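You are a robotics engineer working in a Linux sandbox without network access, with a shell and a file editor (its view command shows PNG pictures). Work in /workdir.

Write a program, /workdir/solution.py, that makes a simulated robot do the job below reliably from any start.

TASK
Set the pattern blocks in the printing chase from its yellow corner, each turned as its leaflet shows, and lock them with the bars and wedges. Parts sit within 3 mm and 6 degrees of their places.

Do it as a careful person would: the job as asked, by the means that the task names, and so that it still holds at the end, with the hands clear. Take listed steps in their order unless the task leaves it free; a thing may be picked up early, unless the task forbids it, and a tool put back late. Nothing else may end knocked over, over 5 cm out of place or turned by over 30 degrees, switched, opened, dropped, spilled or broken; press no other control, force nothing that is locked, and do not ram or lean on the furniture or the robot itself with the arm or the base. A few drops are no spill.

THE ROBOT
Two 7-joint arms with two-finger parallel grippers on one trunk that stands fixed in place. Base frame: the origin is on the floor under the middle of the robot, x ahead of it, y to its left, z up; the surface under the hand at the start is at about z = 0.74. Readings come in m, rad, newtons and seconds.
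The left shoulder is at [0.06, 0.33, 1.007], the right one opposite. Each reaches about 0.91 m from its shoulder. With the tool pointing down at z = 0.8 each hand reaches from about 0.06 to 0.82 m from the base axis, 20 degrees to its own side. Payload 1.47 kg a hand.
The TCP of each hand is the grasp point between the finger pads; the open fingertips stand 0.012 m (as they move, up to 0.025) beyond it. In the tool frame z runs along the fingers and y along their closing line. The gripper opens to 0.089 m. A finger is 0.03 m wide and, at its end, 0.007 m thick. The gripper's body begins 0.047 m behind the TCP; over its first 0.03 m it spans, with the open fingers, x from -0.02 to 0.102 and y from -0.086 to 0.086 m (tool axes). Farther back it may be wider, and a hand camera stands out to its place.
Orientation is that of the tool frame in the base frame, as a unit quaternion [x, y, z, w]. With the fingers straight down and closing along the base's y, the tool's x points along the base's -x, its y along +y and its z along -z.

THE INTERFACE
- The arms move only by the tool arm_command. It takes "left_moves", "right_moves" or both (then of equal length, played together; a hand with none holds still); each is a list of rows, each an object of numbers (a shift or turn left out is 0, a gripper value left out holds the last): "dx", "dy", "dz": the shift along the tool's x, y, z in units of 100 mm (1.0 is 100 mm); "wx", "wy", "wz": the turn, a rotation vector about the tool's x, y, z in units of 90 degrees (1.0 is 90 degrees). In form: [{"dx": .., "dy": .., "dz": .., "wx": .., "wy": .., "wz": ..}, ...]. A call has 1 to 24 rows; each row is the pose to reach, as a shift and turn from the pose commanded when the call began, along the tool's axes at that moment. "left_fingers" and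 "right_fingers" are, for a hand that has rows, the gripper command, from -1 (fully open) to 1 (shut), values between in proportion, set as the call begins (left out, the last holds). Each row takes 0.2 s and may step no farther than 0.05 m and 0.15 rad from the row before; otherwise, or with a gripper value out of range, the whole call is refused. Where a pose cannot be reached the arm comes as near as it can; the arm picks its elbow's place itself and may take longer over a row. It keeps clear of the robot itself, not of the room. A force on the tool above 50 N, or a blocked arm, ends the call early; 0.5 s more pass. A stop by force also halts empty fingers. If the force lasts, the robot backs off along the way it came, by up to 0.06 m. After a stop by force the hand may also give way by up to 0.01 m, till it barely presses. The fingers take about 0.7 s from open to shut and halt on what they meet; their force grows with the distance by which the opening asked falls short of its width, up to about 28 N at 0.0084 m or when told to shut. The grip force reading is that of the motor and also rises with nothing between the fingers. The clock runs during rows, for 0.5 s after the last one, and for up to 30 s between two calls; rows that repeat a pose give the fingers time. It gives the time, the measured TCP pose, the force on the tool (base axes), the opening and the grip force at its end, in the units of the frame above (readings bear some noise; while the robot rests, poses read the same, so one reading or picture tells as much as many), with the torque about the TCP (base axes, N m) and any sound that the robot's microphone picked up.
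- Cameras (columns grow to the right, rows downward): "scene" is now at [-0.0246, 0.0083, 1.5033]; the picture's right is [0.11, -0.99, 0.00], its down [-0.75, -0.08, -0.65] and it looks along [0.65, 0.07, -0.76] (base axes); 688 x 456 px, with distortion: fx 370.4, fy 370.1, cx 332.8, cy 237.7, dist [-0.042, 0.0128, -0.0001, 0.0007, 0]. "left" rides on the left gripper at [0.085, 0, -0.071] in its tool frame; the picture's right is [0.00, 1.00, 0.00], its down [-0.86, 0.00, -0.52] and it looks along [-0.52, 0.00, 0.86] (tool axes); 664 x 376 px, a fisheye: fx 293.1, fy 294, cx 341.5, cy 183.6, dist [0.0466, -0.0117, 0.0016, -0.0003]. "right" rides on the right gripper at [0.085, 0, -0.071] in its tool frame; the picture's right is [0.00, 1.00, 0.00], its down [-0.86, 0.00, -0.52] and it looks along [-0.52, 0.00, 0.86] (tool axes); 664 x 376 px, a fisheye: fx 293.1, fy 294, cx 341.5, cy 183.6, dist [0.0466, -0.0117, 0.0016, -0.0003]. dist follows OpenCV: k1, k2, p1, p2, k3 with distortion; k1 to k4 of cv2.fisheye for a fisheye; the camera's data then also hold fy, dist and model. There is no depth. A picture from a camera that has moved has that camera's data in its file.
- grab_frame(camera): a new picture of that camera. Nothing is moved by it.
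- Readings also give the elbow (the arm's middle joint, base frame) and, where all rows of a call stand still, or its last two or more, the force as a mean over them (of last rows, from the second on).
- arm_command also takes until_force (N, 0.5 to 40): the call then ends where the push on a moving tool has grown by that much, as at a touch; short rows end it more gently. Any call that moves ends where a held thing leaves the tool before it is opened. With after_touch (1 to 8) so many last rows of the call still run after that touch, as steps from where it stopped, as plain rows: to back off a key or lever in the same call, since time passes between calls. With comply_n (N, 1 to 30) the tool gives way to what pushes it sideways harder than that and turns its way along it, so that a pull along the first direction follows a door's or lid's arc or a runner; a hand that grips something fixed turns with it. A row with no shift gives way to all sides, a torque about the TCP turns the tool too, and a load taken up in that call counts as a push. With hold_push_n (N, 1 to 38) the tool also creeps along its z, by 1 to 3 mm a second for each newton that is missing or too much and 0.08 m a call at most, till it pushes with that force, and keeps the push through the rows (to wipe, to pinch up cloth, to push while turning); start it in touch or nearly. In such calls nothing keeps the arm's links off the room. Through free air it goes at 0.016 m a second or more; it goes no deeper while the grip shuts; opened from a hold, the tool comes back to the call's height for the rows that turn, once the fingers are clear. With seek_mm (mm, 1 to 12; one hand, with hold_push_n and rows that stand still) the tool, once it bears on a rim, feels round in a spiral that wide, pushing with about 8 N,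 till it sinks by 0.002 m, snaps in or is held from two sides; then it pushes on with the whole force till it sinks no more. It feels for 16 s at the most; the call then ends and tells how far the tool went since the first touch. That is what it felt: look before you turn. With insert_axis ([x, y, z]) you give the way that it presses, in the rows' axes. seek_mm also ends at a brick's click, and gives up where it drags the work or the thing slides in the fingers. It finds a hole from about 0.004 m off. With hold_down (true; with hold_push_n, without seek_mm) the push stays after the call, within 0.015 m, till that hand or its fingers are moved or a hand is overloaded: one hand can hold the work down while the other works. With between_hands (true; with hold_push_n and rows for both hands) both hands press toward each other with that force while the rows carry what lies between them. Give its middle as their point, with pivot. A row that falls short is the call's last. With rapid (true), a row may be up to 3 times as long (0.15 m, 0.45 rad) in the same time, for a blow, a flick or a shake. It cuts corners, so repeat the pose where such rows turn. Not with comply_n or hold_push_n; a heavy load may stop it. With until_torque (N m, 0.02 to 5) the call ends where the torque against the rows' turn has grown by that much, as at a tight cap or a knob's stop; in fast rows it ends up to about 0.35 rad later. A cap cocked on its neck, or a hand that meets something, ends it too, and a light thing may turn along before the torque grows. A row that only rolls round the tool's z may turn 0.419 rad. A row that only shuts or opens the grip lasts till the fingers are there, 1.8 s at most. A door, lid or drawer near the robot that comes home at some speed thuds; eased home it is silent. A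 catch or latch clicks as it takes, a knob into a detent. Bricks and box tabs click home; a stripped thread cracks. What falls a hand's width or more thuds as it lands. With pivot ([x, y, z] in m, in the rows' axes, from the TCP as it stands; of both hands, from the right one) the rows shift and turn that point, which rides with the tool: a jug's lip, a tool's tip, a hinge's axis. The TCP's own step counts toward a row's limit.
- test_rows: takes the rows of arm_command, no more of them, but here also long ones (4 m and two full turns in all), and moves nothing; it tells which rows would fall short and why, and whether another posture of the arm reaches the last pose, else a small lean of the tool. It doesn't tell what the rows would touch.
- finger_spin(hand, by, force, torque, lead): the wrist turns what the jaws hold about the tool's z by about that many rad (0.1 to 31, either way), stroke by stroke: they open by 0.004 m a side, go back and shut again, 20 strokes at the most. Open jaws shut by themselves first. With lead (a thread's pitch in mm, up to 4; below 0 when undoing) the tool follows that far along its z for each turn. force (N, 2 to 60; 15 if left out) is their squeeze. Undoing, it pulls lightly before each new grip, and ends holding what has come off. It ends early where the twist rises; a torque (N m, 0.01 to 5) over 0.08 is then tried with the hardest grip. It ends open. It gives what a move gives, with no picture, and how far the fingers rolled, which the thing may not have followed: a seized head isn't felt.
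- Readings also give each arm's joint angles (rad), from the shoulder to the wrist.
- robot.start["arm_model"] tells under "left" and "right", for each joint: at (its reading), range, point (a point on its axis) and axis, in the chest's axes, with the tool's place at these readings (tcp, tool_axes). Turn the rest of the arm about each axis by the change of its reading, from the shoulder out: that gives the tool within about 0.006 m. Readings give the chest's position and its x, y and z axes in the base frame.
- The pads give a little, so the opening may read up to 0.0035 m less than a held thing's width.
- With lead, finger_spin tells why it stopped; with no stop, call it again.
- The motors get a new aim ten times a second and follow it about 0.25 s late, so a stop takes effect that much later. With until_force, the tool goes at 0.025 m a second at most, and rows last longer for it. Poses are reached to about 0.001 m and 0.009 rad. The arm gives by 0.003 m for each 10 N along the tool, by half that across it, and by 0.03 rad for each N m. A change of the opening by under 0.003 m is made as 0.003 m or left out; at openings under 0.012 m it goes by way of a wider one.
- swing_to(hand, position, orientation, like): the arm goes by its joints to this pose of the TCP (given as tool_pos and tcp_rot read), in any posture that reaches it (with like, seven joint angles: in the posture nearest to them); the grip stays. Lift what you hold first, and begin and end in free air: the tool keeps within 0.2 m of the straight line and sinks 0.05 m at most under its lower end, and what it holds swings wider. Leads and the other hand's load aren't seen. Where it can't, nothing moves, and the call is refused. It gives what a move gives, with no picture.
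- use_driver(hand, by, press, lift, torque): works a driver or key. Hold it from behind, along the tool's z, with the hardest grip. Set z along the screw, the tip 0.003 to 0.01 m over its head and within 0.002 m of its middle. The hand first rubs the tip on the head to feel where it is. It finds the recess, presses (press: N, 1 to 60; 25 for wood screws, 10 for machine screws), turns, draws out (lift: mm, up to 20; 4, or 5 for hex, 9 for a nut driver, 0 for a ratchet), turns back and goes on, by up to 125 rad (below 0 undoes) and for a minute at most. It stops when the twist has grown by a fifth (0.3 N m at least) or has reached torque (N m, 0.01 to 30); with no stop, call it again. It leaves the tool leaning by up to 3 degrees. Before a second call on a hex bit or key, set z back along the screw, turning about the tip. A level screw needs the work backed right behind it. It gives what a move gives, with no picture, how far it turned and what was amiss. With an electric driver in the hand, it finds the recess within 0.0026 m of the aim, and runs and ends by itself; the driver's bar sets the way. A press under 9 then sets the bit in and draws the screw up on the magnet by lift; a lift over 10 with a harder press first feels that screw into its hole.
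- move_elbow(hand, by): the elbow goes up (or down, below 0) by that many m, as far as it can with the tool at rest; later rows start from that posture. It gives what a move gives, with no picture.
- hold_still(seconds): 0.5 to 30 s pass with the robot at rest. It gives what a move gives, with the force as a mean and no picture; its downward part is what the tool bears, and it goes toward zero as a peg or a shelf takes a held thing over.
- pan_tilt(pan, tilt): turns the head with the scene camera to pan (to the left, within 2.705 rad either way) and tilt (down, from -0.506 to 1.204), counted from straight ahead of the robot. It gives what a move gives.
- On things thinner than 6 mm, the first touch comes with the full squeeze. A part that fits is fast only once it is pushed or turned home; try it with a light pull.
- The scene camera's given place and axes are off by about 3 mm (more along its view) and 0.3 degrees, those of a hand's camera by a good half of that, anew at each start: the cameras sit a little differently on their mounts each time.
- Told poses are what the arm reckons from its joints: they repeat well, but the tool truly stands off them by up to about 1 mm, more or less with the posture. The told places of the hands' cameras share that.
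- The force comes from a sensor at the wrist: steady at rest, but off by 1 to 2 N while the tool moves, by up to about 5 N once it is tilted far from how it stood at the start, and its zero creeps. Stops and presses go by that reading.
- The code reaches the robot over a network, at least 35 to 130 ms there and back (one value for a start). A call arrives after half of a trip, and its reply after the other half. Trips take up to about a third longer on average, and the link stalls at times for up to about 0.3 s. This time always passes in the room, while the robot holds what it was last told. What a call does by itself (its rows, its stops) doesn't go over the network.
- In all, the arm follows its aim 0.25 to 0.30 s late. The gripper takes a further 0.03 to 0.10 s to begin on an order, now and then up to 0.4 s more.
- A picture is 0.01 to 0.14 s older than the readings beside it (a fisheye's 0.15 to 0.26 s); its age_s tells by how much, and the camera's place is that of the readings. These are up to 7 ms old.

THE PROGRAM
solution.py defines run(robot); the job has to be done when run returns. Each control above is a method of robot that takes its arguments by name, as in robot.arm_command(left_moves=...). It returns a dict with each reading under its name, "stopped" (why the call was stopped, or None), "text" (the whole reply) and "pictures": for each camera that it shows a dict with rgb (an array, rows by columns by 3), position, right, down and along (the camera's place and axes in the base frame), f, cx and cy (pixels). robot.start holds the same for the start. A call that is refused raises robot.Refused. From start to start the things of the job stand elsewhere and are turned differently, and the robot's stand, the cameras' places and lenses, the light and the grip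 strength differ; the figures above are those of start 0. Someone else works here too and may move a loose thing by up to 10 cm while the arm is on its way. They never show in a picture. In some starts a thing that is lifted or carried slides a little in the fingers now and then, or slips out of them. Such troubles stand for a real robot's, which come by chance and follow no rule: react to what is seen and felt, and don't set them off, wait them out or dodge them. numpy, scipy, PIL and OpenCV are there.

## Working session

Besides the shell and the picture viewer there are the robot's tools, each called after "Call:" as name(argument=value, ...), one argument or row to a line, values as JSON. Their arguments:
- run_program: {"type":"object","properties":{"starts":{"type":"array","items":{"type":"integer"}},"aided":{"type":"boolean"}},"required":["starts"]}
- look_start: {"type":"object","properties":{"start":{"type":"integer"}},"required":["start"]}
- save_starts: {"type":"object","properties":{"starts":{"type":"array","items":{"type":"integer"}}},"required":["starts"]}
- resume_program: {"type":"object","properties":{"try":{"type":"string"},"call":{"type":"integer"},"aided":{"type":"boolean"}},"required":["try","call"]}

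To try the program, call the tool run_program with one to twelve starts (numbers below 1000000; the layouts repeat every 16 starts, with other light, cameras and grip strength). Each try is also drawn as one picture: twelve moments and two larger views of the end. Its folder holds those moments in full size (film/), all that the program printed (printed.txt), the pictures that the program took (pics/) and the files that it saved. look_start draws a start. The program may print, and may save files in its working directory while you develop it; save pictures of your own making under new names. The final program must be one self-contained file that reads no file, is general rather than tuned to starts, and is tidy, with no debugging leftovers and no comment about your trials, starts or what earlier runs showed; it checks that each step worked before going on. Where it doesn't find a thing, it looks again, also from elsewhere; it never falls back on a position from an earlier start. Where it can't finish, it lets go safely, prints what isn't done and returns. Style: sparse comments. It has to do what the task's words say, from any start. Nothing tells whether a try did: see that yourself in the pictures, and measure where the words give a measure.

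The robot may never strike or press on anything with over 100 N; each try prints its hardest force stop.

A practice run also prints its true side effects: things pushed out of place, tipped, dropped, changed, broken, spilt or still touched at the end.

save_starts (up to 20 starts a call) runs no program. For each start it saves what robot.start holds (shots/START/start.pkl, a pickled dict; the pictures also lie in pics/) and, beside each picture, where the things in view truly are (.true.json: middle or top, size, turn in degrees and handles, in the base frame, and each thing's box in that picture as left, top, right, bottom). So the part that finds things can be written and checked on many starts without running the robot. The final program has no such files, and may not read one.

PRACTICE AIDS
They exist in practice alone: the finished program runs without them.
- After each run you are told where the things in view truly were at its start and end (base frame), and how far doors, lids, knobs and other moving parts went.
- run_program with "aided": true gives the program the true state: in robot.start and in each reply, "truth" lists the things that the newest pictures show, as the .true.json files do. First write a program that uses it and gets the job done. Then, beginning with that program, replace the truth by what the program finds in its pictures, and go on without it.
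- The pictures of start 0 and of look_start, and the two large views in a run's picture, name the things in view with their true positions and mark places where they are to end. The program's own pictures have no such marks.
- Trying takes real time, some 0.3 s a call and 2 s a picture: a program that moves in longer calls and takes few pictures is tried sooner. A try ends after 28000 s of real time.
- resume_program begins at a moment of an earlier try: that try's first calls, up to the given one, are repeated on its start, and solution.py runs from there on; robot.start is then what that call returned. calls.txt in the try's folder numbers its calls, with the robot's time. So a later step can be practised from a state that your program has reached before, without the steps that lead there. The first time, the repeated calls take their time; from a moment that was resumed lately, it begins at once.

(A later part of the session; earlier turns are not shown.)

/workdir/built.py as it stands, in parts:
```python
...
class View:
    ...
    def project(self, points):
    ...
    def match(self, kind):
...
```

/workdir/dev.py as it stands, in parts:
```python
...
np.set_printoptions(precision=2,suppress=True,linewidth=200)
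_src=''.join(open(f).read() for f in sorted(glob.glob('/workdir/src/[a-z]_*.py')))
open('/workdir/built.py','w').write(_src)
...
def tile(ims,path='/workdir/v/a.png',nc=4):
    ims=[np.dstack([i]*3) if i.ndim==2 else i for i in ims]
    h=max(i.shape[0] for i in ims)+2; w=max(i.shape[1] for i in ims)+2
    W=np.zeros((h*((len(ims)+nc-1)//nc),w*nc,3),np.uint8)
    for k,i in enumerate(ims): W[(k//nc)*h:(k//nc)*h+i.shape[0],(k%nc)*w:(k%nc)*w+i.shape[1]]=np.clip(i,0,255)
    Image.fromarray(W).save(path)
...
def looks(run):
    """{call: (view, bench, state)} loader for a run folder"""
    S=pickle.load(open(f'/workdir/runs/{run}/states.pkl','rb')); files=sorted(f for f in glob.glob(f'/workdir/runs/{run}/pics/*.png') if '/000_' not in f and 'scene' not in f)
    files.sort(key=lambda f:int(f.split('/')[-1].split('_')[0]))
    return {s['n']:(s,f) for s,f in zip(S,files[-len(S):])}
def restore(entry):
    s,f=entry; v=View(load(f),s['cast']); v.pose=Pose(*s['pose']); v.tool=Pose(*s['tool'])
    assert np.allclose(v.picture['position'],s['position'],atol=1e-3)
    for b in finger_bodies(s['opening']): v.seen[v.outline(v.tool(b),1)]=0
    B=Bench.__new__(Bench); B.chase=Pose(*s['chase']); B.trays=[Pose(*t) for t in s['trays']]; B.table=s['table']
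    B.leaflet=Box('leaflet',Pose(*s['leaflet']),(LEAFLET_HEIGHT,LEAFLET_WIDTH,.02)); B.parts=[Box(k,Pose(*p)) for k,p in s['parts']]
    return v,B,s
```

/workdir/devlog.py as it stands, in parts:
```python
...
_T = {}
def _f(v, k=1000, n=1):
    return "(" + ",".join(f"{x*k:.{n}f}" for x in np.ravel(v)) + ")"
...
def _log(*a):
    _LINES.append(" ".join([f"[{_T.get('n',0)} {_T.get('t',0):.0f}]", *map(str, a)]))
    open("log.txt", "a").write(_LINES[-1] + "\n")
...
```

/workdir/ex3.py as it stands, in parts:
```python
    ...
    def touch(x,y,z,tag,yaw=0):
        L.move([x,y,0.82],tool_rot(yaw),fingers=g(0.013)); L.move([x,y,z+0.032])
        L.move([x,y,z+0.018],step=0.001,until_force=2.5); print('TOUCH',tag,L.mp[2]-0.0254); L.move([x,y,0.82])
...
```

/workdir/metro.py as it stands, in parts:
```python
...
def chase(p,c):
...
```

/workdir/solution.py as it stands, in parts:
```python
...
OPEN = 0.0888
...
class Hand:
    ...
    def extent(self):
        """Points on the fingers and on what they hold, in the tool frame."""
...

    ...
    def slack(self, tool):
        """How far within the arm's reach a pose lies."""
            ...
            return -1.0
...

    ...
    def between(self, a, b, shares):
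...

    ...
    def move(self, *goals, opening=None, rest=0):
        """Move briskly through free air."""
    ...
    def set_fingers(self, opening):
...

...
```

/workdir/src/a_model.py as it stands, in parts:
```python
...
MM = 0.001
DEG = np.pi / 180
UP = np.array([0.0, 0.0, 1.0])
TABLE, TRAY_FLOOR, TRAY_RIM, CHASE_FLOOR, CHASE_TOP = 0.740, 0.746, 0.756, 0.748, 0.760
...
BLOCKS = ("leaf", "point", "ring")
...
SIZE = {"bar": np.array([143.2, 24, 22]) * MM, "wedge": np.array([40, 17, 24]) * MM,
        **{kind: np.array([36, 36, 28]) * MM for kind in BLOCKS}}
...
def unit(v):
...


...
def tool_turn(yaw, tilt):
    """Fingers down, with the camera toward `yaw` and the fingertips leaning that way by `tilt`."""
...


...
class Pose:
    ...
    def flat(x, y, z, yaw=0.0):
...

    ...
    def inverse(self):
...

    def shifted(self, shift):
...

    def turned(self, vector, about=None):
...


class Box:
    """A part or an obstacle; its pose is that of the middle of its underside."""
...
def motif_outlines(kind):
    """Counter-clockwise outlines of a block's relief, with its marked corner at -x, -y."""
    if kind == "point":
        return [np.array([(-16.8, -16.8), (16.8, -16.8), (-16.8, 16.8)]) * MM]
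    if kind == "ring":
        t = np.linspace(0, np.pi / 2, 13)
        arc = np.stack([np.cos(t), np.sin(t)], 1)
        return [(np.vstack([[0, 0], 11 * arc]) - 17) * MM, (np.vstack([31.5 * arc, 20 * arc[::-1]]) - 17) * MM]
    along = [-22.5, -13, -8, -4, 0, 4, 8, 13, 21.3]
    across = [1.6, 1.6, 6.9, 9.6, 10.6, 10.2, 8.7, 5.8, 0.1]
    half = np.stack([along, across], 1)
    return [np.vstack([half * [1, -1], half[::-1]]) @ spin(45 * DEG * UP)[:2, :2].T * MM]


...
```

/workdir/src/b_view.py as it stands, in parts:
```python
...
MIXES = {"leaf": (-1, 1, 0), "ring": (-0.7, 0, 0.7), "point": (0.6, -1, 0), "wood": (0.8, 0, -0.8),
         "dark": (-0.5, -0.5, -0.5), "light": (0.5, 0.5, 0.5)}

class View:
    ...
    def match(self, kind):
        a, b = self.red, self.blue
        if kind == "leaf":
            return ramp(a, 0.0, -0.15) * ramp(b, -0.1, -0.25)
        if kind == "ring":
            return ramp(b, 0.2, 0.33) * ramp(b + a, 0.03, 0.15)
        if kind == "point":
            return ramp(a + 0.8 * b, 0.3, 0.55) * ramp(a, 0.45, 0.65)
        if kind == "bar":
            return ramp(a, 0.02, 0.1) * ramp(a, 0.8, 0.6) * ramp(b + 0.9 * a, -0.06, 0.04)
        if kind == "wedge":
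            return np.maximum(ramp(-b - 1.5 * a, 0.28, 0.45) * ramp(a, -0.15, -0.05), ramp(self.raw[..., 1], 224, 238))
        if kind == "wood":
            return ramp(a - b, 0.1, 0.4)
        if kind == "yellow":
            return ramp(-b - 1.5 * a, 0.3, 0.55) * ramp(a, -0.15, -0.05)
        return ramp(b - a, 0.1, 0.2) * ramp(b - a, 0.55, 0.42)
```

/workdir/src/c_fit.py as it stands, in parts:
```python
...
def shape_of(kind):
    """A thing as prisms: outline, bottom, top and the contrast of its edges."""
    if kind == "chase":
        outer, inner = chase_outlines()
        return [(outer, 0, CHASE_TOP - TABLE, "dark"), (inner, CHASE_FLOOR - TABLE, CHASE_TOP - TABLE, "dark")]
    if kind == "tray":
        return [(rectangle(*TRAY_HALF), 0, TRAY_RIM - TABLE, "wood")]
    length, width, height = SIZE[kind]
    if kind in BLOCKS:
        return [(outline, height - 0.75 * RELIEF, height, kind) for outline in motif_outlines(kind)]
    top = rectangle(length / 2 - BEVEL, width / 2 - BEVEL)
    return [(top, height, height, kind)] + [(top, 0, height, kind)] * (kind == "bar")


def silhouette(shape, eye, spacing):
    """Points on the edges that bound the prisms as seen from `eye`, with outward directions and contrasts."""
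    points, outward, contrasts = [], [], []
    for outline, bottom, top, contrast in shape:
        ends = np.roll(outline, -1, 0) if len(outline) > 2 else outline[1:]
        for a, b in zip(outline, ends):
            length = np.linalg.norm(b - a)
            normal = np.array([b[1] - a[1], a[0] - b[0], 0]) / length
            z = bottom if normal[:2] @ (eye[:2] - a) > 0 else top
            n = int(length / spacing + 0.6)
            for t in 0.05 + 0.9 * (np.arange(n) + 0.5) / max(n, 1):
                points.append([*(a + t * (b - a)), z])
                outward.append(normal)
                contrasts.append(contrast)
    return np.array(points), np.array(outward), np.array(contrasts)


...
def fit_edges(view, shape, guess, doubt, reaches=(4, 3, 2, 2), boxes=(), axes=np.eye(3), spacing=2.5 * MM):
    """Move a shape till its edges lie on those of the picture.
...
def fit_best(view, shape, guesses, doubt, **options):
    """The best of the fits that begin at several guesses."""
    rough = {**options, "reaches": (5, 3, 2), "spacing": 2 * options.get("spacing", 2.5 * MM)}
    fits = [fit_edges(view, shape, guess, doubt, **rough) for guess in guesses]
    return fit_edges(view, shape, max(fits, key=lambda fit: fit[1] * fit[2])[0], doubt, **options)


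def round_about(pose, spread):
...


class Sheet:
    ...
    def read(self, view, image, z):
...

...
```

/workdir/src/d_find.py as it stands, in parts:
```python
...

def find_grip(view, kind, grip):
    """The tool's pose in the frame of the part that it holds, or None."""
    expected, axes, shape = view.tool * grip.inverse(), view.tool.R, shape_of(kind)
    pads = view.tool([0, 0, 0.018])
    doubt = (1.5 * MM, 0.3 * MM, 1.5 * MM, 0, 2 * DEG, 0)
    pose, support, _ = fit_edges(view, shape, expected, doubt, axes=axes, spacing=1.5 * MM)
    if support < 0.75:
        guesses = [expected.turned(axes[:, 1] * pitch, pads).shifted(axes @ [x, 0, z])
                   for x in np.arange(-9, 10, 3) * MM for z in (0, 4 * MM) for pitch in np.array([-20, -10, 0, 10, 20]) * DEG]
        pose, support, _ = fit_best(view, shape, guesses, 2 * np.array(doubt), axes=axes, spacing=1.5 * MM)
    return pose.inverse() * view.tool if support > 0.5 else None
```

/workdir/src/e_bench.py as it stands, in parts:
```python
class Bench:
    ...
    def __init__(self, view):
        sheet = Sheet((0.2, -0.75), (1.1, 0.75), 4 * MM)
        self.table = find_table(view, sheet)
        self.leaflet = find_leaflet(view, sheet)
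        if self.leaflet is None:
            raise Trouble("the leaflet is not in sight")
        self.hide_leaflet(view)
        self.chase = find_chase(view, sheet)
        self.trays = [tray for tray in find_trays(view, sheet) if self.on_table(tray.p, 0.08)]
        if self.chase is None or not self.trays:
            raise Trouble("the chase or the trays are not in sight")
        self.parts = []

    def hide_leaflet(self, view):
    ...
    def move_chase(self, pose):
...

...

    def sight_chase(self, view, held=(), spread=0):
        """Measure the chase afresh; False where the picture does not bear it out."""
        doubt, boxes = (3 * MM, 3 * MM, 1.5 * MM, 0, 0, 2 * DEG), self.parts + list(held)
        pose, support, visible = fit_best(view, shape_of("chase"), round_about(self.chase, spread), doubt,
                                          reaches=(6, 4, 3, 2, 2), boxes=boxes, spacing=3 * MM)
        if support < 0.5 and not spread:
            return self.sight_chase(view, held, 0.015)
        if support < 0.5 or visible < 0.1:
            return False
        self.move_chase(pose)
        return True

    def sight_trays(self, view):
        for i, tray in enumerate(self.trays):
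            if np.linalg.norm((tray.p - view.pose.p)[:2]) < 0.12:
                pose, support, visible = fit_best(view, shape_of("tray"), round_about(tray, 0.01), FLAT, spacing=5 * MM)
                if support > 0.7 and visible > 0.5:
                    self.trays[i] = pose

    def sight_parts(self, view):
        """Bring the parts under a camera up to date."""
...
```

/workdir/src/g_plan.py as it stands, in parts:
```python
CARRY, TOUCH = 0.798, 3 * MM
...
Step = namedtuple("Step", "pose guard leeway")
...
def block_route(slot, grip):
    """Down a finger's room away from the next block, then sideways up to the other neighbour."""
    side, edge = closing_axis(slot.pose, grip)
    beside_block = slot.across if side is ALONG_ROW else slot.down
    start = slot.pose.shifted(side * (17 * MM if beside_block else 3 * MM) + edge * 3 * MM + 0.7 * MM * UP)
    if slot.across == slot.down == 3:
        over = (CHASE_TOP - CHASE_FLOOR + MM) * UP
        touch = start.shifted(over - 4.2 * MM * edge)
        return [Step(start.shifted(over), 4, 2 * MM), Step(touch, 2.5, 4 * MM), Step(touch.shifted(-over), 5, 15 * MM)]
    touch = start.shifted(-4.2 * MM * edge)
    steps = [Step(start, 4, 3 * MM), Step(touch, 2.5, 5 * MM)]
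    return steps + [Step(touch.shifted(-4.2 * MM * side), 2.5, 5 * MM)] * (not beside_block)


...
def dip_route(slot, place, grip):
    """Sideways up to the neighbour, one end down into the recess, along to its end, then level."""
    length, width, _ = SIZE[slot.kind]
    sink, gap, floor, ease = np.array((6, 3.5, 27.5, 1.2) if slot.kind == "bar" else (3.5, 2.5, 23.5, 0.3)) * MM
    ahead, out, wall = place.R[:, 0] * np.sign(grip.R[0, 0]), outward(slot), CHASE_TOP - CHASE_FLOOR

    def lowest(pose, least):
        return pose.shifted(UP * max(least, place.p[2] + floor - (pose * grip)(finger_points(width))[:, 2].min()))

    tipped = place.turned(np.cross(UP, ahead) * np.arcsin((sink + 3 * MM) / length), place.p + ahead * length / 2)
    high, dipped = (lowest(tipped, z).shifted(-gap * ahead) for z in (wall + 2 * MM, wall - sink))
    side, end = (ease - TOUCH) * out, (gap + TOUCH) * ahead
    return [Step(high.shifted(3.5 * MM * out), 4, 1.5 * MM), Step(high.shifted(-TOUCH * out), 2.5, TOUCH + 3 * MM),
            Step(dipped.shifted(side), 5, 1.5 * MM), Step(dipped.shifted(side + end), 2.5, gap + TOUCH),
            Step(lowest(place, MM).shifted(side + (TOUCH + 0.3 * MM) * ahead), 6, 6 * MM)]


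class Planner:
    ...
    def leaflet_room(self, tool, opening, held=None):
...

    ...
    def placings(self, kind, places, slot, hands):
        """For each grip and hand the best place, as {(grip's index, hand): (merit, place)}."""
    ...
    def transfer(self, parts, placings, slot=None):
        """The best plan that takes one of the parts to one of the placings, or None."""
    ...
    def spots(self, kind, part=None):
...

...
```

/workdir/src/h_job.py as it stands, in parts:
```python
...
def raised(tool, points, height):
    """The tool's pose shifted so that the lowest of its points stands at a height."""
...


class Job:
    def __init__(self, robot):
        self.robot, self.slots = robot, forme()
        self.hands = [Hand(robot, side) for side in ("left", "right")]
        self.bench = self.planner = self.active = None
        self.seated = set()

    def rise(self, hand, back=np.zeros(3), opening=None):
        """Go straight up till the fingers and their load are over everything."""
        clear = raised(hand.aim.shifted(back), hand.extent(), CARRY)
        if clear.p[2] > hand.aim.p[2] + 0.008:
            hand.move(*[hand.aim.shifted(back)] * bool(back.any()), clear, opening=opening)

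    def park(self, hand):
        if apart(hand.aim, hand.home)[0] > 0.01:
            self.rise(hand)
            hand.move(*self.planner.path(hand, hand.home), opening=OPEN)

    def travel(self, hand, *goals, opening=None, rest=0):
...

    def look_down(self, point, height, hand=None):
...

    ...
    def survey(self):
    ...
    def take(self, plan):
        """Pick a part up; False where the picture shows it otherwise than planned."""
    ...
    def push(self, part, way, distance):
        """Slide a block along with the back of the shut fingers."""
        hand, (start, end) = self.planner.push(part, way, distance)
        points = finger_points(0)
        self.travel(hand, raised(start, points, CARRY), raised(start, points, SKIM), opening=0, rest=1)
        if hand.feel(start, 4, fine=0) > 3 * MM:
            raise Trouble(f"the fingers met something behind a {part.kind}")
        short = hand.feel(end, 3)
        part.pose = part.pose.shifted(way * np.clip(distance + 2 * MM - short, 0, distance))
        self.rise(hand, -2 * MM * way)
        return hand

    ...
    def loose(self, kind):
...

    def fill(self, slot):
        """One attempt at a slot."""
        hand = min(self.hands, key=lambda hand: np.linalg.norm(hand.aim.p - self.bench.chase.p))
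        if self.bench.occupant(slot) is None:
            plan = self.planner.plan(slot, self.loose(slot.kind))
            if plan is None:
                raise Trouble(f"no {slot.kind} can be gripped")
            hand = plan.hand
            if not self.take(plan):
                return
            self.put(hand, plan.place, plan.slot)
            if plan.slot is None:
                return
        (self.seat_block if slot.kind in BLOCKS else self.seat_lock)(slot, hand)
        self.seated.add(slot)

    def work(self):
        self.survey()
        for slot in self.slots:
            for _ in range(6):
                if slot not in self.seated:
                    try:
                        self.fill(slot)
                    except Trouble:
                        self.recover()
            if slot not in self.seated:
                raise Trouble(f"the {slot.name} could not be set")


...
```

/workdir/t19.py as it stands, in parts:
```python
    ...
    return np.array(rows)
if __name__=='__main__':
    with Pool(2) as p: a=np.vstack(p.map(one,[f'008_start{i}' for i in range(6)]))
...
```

```bash
cd /workdir && python3 - <<'E'
def sub(p,a,b,n=1):
    p='/workdir/'+p; s=open(p).read(); assert a in s,(p,a); open(p,'w').write(s.replace(a,b,n))
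sub('src/a_model.py','[(np.vstack([[0, 0], 11 * arc]) - 17) * MM, (np.vstack([31.5 * arc, 20 * arc[::-1]]) - 17) * MM]','[(np.vstack([[0, 0], 10.8 * arc]) - 16.75) * MM, (np.vstack([31 * arc, 19.7 * arc[::-1]]) - 16.75) * MM]')
sub('src/a_model.py','''    along = [-22.5, -13, -8, -4, 0, 4, 8, 13, 21.3]
    across = [1.6, 1.6, 6.9, 9.6, 10.6, 10.2, 8.7, 5.8, 0.1]''','''    along = [-22.3, -12.9, -7.9, -4, 0, 4, 7.9, 12.9, 21.1]
    across = [1.6, 1.6, 6.8, 9.5, 10.5, 10.1, 8.6, 5.75, 0.1]''')
sub('src/b_view.py','"dark": (-0.5, -0.5, -0.5),','"iron": (0.4, -0.4, -1), "dark": (-0.5, -0.5, -0.5),')
sub('src/b_view.py','''        if kind == "yellow":''','''        if kind == "any":
            return np.ones_like(a)
        if kind == "yellow":''')
sub('src/c_fit.py','[(outer, 0, CHASE_TOP - TABLE, "dark"), (inner, CHASE_FLOOR - TABLE, CHASE_TOP - TABLE, "dark")]','[(outer, 0, CHASE_TOP - TABLE, "iron"), (inner, CHASE_FLOOR - TABLE, CHASE_TOP - TABLE, "any")]')
sub('src/c_fit.py','''def silhouette(''','''def shape_with(slots):
    """The chase with the reliefs of the blocks that sit in it."""
    return shape_of("chase") + [
        (outline @ slot.pose.R[:2, :2].T + slot.pose.p[:2], slot.pose.p[2] + bottom, slot.pose.p[2] + top, contrast)
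        for slot in slots if slot.kind in BLOCKS for outline, bottom, top, contrast in shape_of(slot.kind)]


def silhouette(''')
s=open('/workdir/src/e_bench.py').read()
a=s.index('    def sight_chase'); b=s.index('    def sight_trays')
s=s[:a]+'''    def sight_chase(self, view, held=(), spread=0):
        """Measure the chase afresh; False where the picture does not bear it out."""
        guesses = round_about(Pose.flat(*self.chase.p[:2], TABLE, self.chase.yaw), spread)
        pose, support, visible = fit_best(view, shape_with(self.seated), guesses, (3 * MM, 3 * MM, 1.5 * MM, 0, 0, 2 * DEG),
                                          reaches=(6, 4, 3, 2, 2), boxes=self.parts + list(held), spacing=3 * MM)
        if support < (0.55 if self.seated else 0.65) or visible < (0.4 if spread else 0.1):
            return False
        self.move_chase(pose)
        return True

'''+s[b:]
s=s.replace('        self.parts = []\n','        self.parts, self.seated = [], []\n',1)
open('/workdir/src/e_bench.py','w').write(s)
sub('src/c_fit.py','''    rough = {**options,''','''    if len(guesses) == 1:
        return fit_edges(view, shape, guesses[0], doubt, **options)
    rough = {**options,''')
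s=open('/workdir/src/d_find.py').read()
a=s.index('def find_grip')
s=s[:a]+'''def find_grip(view, kind, grip):
    """The tool's pose in the frame of the part that it holds, or None. The part may have slid between the pads."""
    expected, shape, pads = view.tool * grip.inverse(), shape_of(kind), view.tool([0, 0, 0.018])
    side = view.tool.R[:, 1]
    axes = np.stack([unit(np.cross(UP, side)), side, unit(np.cross(np.cross(UP, side), side))], 1)
    doubt = np.array([1.5 * MM, 0.3 * MM, 0.6 * MM, 0, 1.5 * DEG, 0])
    pose, support, _ = fit_edges(view, shape, expected, doubt, axes=axes, spacing=1.5 * MM)
    if support < 0.8:
        guesses = [expected.turned(side * pitch, pads).shifted(axes[:, 0] * ahead - UP * down)
                   for ahead in np.arange(-6, 7, 3) * MM for down in (0, 4 * MM, 8 * MM) for pitch in np.arange(-20, 21, 10) * DEG]
        slid = fit_best(view, shape, guesses, doubt * [2, 1, 4, 0, 3, 0], axes=axes, spacing=1.5 * MM)
        if slid[1] > support + 0.15:
            pose, support, _ = slid
    return pose.inverse() * view.tool if support > 0.5 else None
'''
open('/workdir/src/d_find.py','w').write(s)
sub('src/g_plan.py','steps = [Step(start, 4, 3 * MM), Step','steps = [Step(start, 4, 6 * MM), Step')
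sub('src/g_plan.py','Step(touch.shifted(-over), 5, 15 * MM)]','Step(touch.shifted(-over), 5, 6 * MM)]')
sub('src/g_plan.py','Step(lowest(place, MM).shifted(side + (TOUCH + 0.3 * MM) * ahead), 6, 6 * MM)]','Step(lowest(place, MM).shifted(side + (TOUCH + 1.2 * MM) * ahead), 7, 3 * MM)]')
s=open('/workdir/src/h_job.py').read()
s=s.replace('self.seated = set()\n','').replace('        \n    def rise','\n    def rise').replace('self.seated.add(slot)','self.bench.seated.append(slot)').replace('not in self.seated','not in self.bench.seated')
a=s.index('    def rise('); b=s.index('    def park(')
s=s[:a]+'''    def rise(self, hand):
        """Go straight up till the fingers and their load are over everything."""
        clear = raised(hand.aim, hand.extent(), CARRY)
        if clear.p[2] > hand.aim.p[2] + 0.008:
            hand.move(clear)

'''+s[b:]
s=s.replace('''        self.rise(hand, -2 * MM * way)
''','''        hand.move(hand.aim.shifted(-4.5 * MM * way))
        self.rise(hand)
''')
open('/workdir/src/h_job.py','w').write(s)
sub('dev.py',"; B.parts=[Box(k,Pose(*p)) for k,p in s['parts']]","; B.parts=[Box(k,Pose(*p)) for k,p in s['parts']]; B.seated=[]")
E
sed -n 8,30p src/h_job.py
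cat > exp_drop.py <<'E'


def _tr(job, hand, poses, tag):
    rows = []
    for pose in poses:
        step = hand.aim.inverse() * pose
        v = np.r_[step.p / 0.1, Rotation.from_matrix(step.R).as_rotvec() / (90 * DEG)]
        rows.append(dict(zip(("dx", "dy", "dz", "wx", "wy", "wz"), v.tolist())))
    o = job.robot.test_rows(**{hand.side + "_moves": rows})
    _log("TEST", tag, list(o.keys())[:8], o["text"][:500])

def work(job):
    _T["job"] = job
    job.survey()
    L, R = job.hands
    _tr(job, R, R.between(R.aim, Pose((0.599, 0.0735, 0.84), tool_turn(165.7 * DEG, 20 * DEG)), np.linspace(0, 1, 7)[1:]), "far")
    for t in (60, -30):
        _tr(job, R, R.between(R.aim, Pose((0.45, -0.05, 0.77), tool_turn(30 * DEG, t * DEG)), np.linspace(0, 1, 7)[1:]), t)
    b, P = job.bench, job.planner
    rng = np.random.default_rng(int(abs(b.chase.p[0]) * 1e5))
    kinds = ["point", "wedge", "leaf", "ring", "bar", "point", "wedge", "ring", "point", "leaf", "bar", "point"]
    used = []
    for i, kind in enumerate(kinds):
        try:
            parts = [p for p in job.loose(kind) if all(np.linalg.norm((p.pose.p - u)[:2]) > 0.035 for u in used)]
            plan = P.transfer(parts, P.placings(kind, P.spots(kind)[:3], None, job.hands))
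            if plan is None or not job.take(plan): continue
            hand = plan.hand
            job.rise(hand)
            tray = min(b.trays, key=lambda t: abs(t.p[1] - hand.aim.p[1]))
            mode = rng.integers(4)
            target = tray.p + [rng.uniform(-.12, .06), rng.uniform(-.12, .12), 0] if mode < 2 else tray.p + [rng.uniform(-.1, .05), -hand.sign * rng.uniform(.105, .17), 0] if mode == 2 else b.chase.p + [rng.uniform(-.1, .03), rng.uniform(-.1, .1), 0]
            goal = Pose((*target[:2], hand.aim.p[2]), hand.aim.R).turned(UP * rng.uniform(-.5, .5))
            if hand.slack(goal) < 0 or P.leaflet_room(goal, OPEN) < 0.01: goal = hand.aim
            job.travel(hand, goal)
            _log("DROP", kind, _f((hand.aim * hand.grip.inverse()).p))
            place = (hand.aim * hand.grip.inverse()).p
            used.append(place)
            hand.set_fingers(SIZE[kind][1] + 0.02); hand.held = None
            for shift in ([-0.06, 0, 0], [0, 0.06, 0], [0.06, 0, 0], [0, -0.06, 0]):
                v = job.look_down(place + shift, 0.87, hand)
                if shift[0] < 0: b.sight_parts(v)
        except Trouble as e:
            _log("T", e)
            for h in job.hands:
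                job.rise(h); h.set_fingers(OPEN); h.held = None
Job.work = work
E
cat src/[a-z]_*.py devlog.py exp_drop.py > solution.py; python3 -c "import solution"
```

```text
    return tool.shifted(UP * (height - tool(points)[:, 2].min()))


class Job:
    def __init__(self, robot):
        self.robot, self.slots = robot, forme()
        self.hands = [Hand(robot, side) for side in ("left", "right")]
        self.bench = self.planner = self.active = None

    def rise(self, hand):
        """Go straight up till the fingers and their load are over everything."""
        clear = raised(hand.aim, hand.extent(), CARRY)
        if clear.p[2] > hand.aim.p[2] + 0.008:
            hand.move(clear)

    def park(self, hand):
        if apart(hand.aim, hand.home)[0] > 0.01:
            self.rise(hand)
            hand.move(*self.planner.path(hand, hand.home), opening=OPEN)

    def travel(self, hand, *goals, opening=None, rest=0):
        for other in self.hands:
            if other is not hand:
```

Call:
run_program(
  starts=[6,7,9],
  aided=true,
)

```text
start 6: the program ran to its end; ended at 360 s after 210 calls; force stops 0; side effects: none; picture: runs/009_start6/film.png
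truly, at the start (base frame, m): printing chase middle [0.677, 0.012, 0.75], turned -77.0 degrees; leaf block middle [0.702, 0.2, 0.76], turned -176.0 degrees; point block middle [0.706, -0.233, 0.76], turned -78.0 degrees; point block middle [0.629, -0.246, 0.76], turned 3.0 degrees; leaf block middle [0.702, 0.266, 0.76], turned -175.0 degrees; point block middle [0.702, -0.18, 0.76], turned 176.0 degrees; ring block middle [0.693, 0.364, 0.76], turned 141.0 degrees; ring block middle [0.629, 0.266, 0.76], turned 95.0 degrees; point block middle [0.629, -0.312, 0.76], turned -176.0 degrees; point block middle [0.794, 0.202, 0.76], turned 180.0 degrees; ring block middle [0.775, -0.18, 0.76], turned -90.0 degrees; ring block middle [0.702, -0.312, 0.76], turned 178.0 degrees; point block middle [0.775, 0.266, 0.76], turned 91.0 degrees; leaf block middle [0.62, 0.371, 0.76], turned -82.0 degrees; point block middle [0.629, 0.2, 0.76], turned 86.0 degrees; point block middle [0.775, -0.246, 0.76], turned 87.0 degrees
truly, at the end (base frame, m): printing chase middle [0.677, 0.012, 0.75], turned -77.0 degrees; leaf block middle [0.702, 0.2, 0.76], turned -176.0 degrees; point block middle [0.737, -0.358, 0.76], turned -76.0 degrees; point block middle [0.709, 0.016, 0.762], turned 17.0 degrees; leaf block middle [0.759, 0.15, 0.771], turned -90.0 degrees; point block middle [0.702, -0.18, 0.76], turned 176.0 degrees; ring block middle [0.693, 0.364, 0.76], turned 141.0 degrees; ring block middle [0.629, 0.266, 0.76], turned 95.0 degrees; point block middle [0.629, -0.312, 0.76], turned -176.0 degrees; point block middle [0.794, 0.202, 0.76], turned 180.0 degrees; ring block middle [0.625, -0.225, 0.764], turned 176.0 degrees; ring block middle [0.661, -0.009, 0.762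], turned -164.0 degrees; point block middle [0.716, -0.06, 0.771], turned -96.0 degrees; leaf block middle [0.589, 0.07, 0.774], turned -77.0 degrees; point block middle [0.639, 0.183, 0.76], turned 90.0 degrees; point block middle [0.743, -0.268, 0.76], turned 112.0 degrees
[188 324] !! Trouble in take the fingers missed a bar
[209 360] END real 560

start 7: the program ran to its end; ended at 315 s after 189 calls; force stops 0; side effects: none; picture: runs/009_start7/film.png
truly, at the start (base frame, m): printing chase middle [0.646, -0.031, 0.75], turned -93.0 degrees; leaf block middle [0.646, 0.154, 0.76], turned -175.0 degrees; point block middle [0.649, -0.307, 0.76], turned -90.0 degrees; point block middle [0.577, -0.306, 0.76], turned 2.0 degrees; leaf block middle [0.742, 0.388, 0.754], turned -81.0 degrees; point block middle [0.651, -0.242, 0.76], turned 175.0 degrees; ring block middle [0.643, 0.286, 0.76], turned 177.0 degrees; ring block middle [0.588, 0.205, 0.76], turned 83.0 degrees; point block middle [0.575, -0.372, 0.76], turned -177.0 degrees; point block middle [0.719, 0.156, 0.76], turned -91.0 degrees; ring block middle [0.723, -0.243, 0.76], turned -91.0 degrees; ring block middle [0.648, -0.373, 0.76], turned 177.0 degrees; point block middle [0.718, 0.256, 0.76], turned -82.0 degrees; leaf block middle [0.57, 0.283, 0.76], turned 0.0 degrees; point block middle [0.574, 0.152, 0.76], turned 87.0 degrees; point block middle [0.722, -0.309, 0.76], turned 86.0 degrees
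truly, at the end (base frame, m): printing chase middle [0.646, -0.031, 0.75], turned -93.0 degrees; leaf block middle [0.648, 0.166, 0.76], turned 177.0 degrees; point block middle [0.649, -0.308, 0.76], turned -90.0 degrees; point block middle [0.657, 0.067, 0.774], turned 15.0 degrees; leaf block middle [0.742, 0.388, 0.754], turned -81.0 degrees; point block middle [0.651, -0.242, 0.76], turned 175.0 degrees; ring block middle [0.643, 0.286, 0.76], turned 177.0 degrees; ring block middle [0.548, 0.256, 0.76], turned 68.0 degrees; point block middle [0.575, -0.372, 0.76], turned -177.0 degrees; point block middle [0.719, 0.163, 0.76], turned -100.0 degrees; ring block middle [0.694, -0.281, 0.764], turned -111.0 degrees; ring block middle [0.648, -0.373, 0.76], turned 177.0 degrees; point block middle [0.718, 0.256, 0.76], turned -82.0 degrees; leaf block middle [0.633, -0.077, 0.766], turned -8.0 degrees; point block middle [0.615, 0.011, 0.762], turned 106.0 degrees; point block middle [0.724, -0.31, 0.76], turned 82.0 degrees
[24 50] !! Trouble in take the fingers met something beside a point
[184 307] !! Trouble in take the fingers met something beside a point
[188 315] END real 503

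start 9: the program ran to its end; ended at 374 s after 218 calls; force stops 0; side effects: none; picture: runs/009_start9/film.png
truly, at the start (base frame, m): printing chase middle [0.623, 0.084, 0.75], turned -88.0 degrees; leaf block middle [0.627, 0.482, 0.754], turned -93.0 degrees; point block middle [0.649, -0.199, 0.76], turned -88.0 degrees; point block middle [0.576, -0.201, 0.76], turned 4.0 degrees; leaf block middle [0.64, 0.314, 0.76], turned 80.0 degrees; point block middle [0.647, -0.133, 0.76], turned 177.0 degrees; ring block middle [0.67, 0.369, 0.76], turned 103.0 degrees; ring block middle [0.579, 0.316, 0.76], turned 95.0 degrees; point block middle [0.586, -0.272, 0.76], turned -92.0 degrees; point block middle [0.725, 0.25, 0.76], turned -92.0 degrees; ring block middle [0.72, -0.132, 0.76], turned -89.0 degrees; ring block middle [0.65, -0.265, 0.76], turned 179.0 degrees; point block middle [0.725, 0.316, 0.76], turned 91.0 degrees; leaf block middle [0.579, 0.382, 0.76], turned -2.0 degrees; point block middle [0.579, 0.25, 0.76], turned 86.0 degrees; point block middle [0.721, -0.198, 0.76], turned 88.0 degrees
truly, at the end (base frame, m): printing chase middle [0.623, 0.084, 0.75], turned -88.0 degrees; leaf block middle [0.627, 0.482, 0.754], turned -93.0 degrees; point block middle [0.574, 0.122, 0.766], turned 121.0 degrees; point block middle [0.546, -0.075, 0.761], turned 3.0 degrees; leaf block middle [0.64, 0.314, 0.76], turned 80.0 degrees; point block middle [0.647, -0.133, 0.76], turned 177.0 degrees; ring block middle [0.67, 0.369, 0.76], turned 103.0 degrees; ring block middle [0.565, 0.057, 0.762], turned 95.0 degrees; point block middle [0.649, 0.028, 0.762], turned -64.0 degrees; point block middle [0.725,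 0.25, 0.76], turned -92.0 degrees; ring block middle [0.631, -0.322, 0.764], turned 66.0 degrees; ring block middle [0.65, -0.265, 0.76], turned 179.0 degrees; point block middle [0.725, 0.316, 0.76], turned 91.0 degrees; leaf block middle [0.661, 0.18, 0.774], turned 29.0 degrees; point block middle [0.572, 0.014, 0.774], turned 84.0 degrees; point block middle [0.721, -0.198, 0.76], turned 88.0 degrees
[217 373] END real 603
```

```bash
cd /workdir && grep TEST runs/009_start6/log.txt | cut -c1-520; grep -A2 "TEST" runs/009_start6/log.txt | grep -v "^\[" | head -5 | cut -c1-300; cat > t20.py <<'E'
from dev import *
import re
def drops(run):
    L=looks(run); out=[]
    for l in open(f'/workdir/runs/{run}/log.txt'):
        m=re.match(r'\[(\d+) \d+\] DROP (\w+) \((.*)\)',l)
        if m:
            n=int(m[1]); ks=[k for k in L if k>n][:4]
            out.append((m[2],np.array(eval(m[3]))*MM,[L[k] for k in ks]))
    return out
if __name__=='__main__':
    ims=[]
    for i in (6,7,9):
        for kind,p,es in drops(f'009_start{i}'):
            v,B,s=restore(es[0]); c=v.project([*p[:2],.76]).astype(int); x0=np.clip(c[0]-90,0,664-180); y0=np.clip(c[1]-90,0,376-180)
            im=v.raw[y0:y0+180,x0:x0+180].copy().astype(np.uint8); cv2.putText(im,f'{len(ims)} {kind}',(3,14),0,.5,(255,255,255),1); ims.append(im)
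    tile(ims,nc=7)
E
python3 t20.py
```

```text
[17 38] TEST far ['stopped', 'text', 'right hand would fall short', 'truth', 'pictures'] right hand would fall short: row 6 (row 6: the arm is stretched; short by 0.016 m and 0.105 rad; no clear posture reaches the last pose from here; it does with the tool turned by [0.122, -0.227, -0.07] rad about the base axes)
[18 38] TEST 60 ['stopped', 'text', 'every row is in reach', 'truth', 'pictures'] every row is in reach
[19 38] TEST -30 ['stopped', 'text', 'every row is in reach', 'truth', 'pictures'] every row is in reach
```

View /workdir/v/a.png

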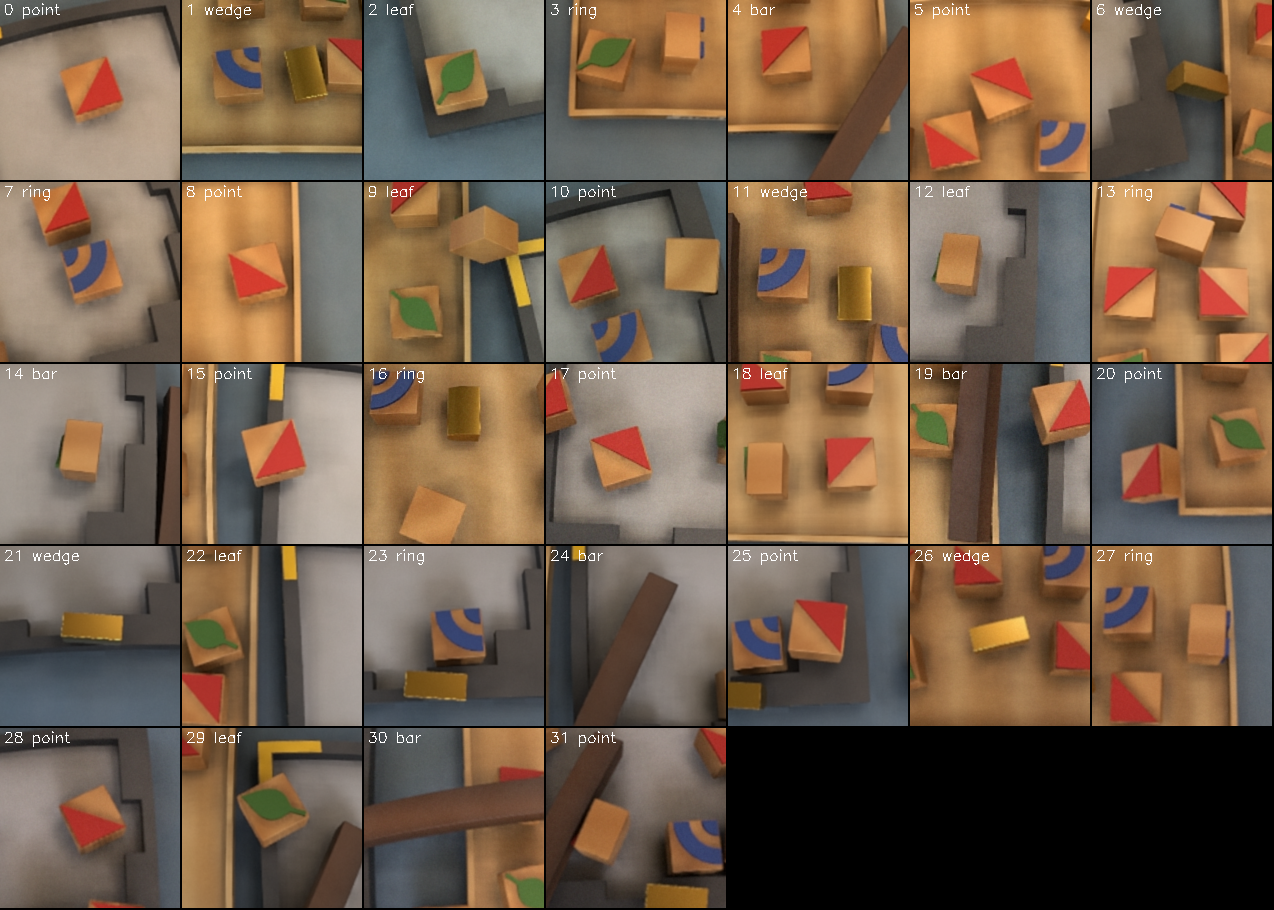

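```bash
cd /workdir && cat > t21.py <<'E'
from t20 import *
D=[d for i in (6,7,9) for d in drops(f'009_start{i}')]
ims=[]
for k,off in ((1,(0,0)),(11,(0,0)),(6,(0,0))):
    kind,p,es=D[k]
    for e in es:
        v,B,s=restore(e); c=v.project([*p[:2],.755]).astype(int); x0=np.clip(c[0]-75,0,664-150); y0=np.clip(c[1]-75,0,376-150)
        ims.append(cv2.resize(v.raw[y0:y0+150,x0:x0+150],None,fx=2,fy=2,interpolation=cv2.INTER_CUBIC))
L=looks('008_start0')
for n in (396,423,444,463):
    v,B,s=restore(L[n]); e=v.tool*Pose(*s['grip']).inverse(); e=v.tool*find_grip(v,'wedge',Pose(*s['grip'])).inverse()
    Y,Z=np.meshgrid(np.arange(-15,15,.1)*MM,np.arange(27,-3,-.1)*MM); sgn=np.sign((e.inverse()(v.pose.p))[0])
    im=v.read(v.raw,e(np.stack([Y*0+sgn*.0197,Y,Z],-1)))*2; im[::50,::5]=255; im[::5,::50]=255; ims.append(im)
tile(ims)
E
python3 t21.py
```

```text
(no output)
```

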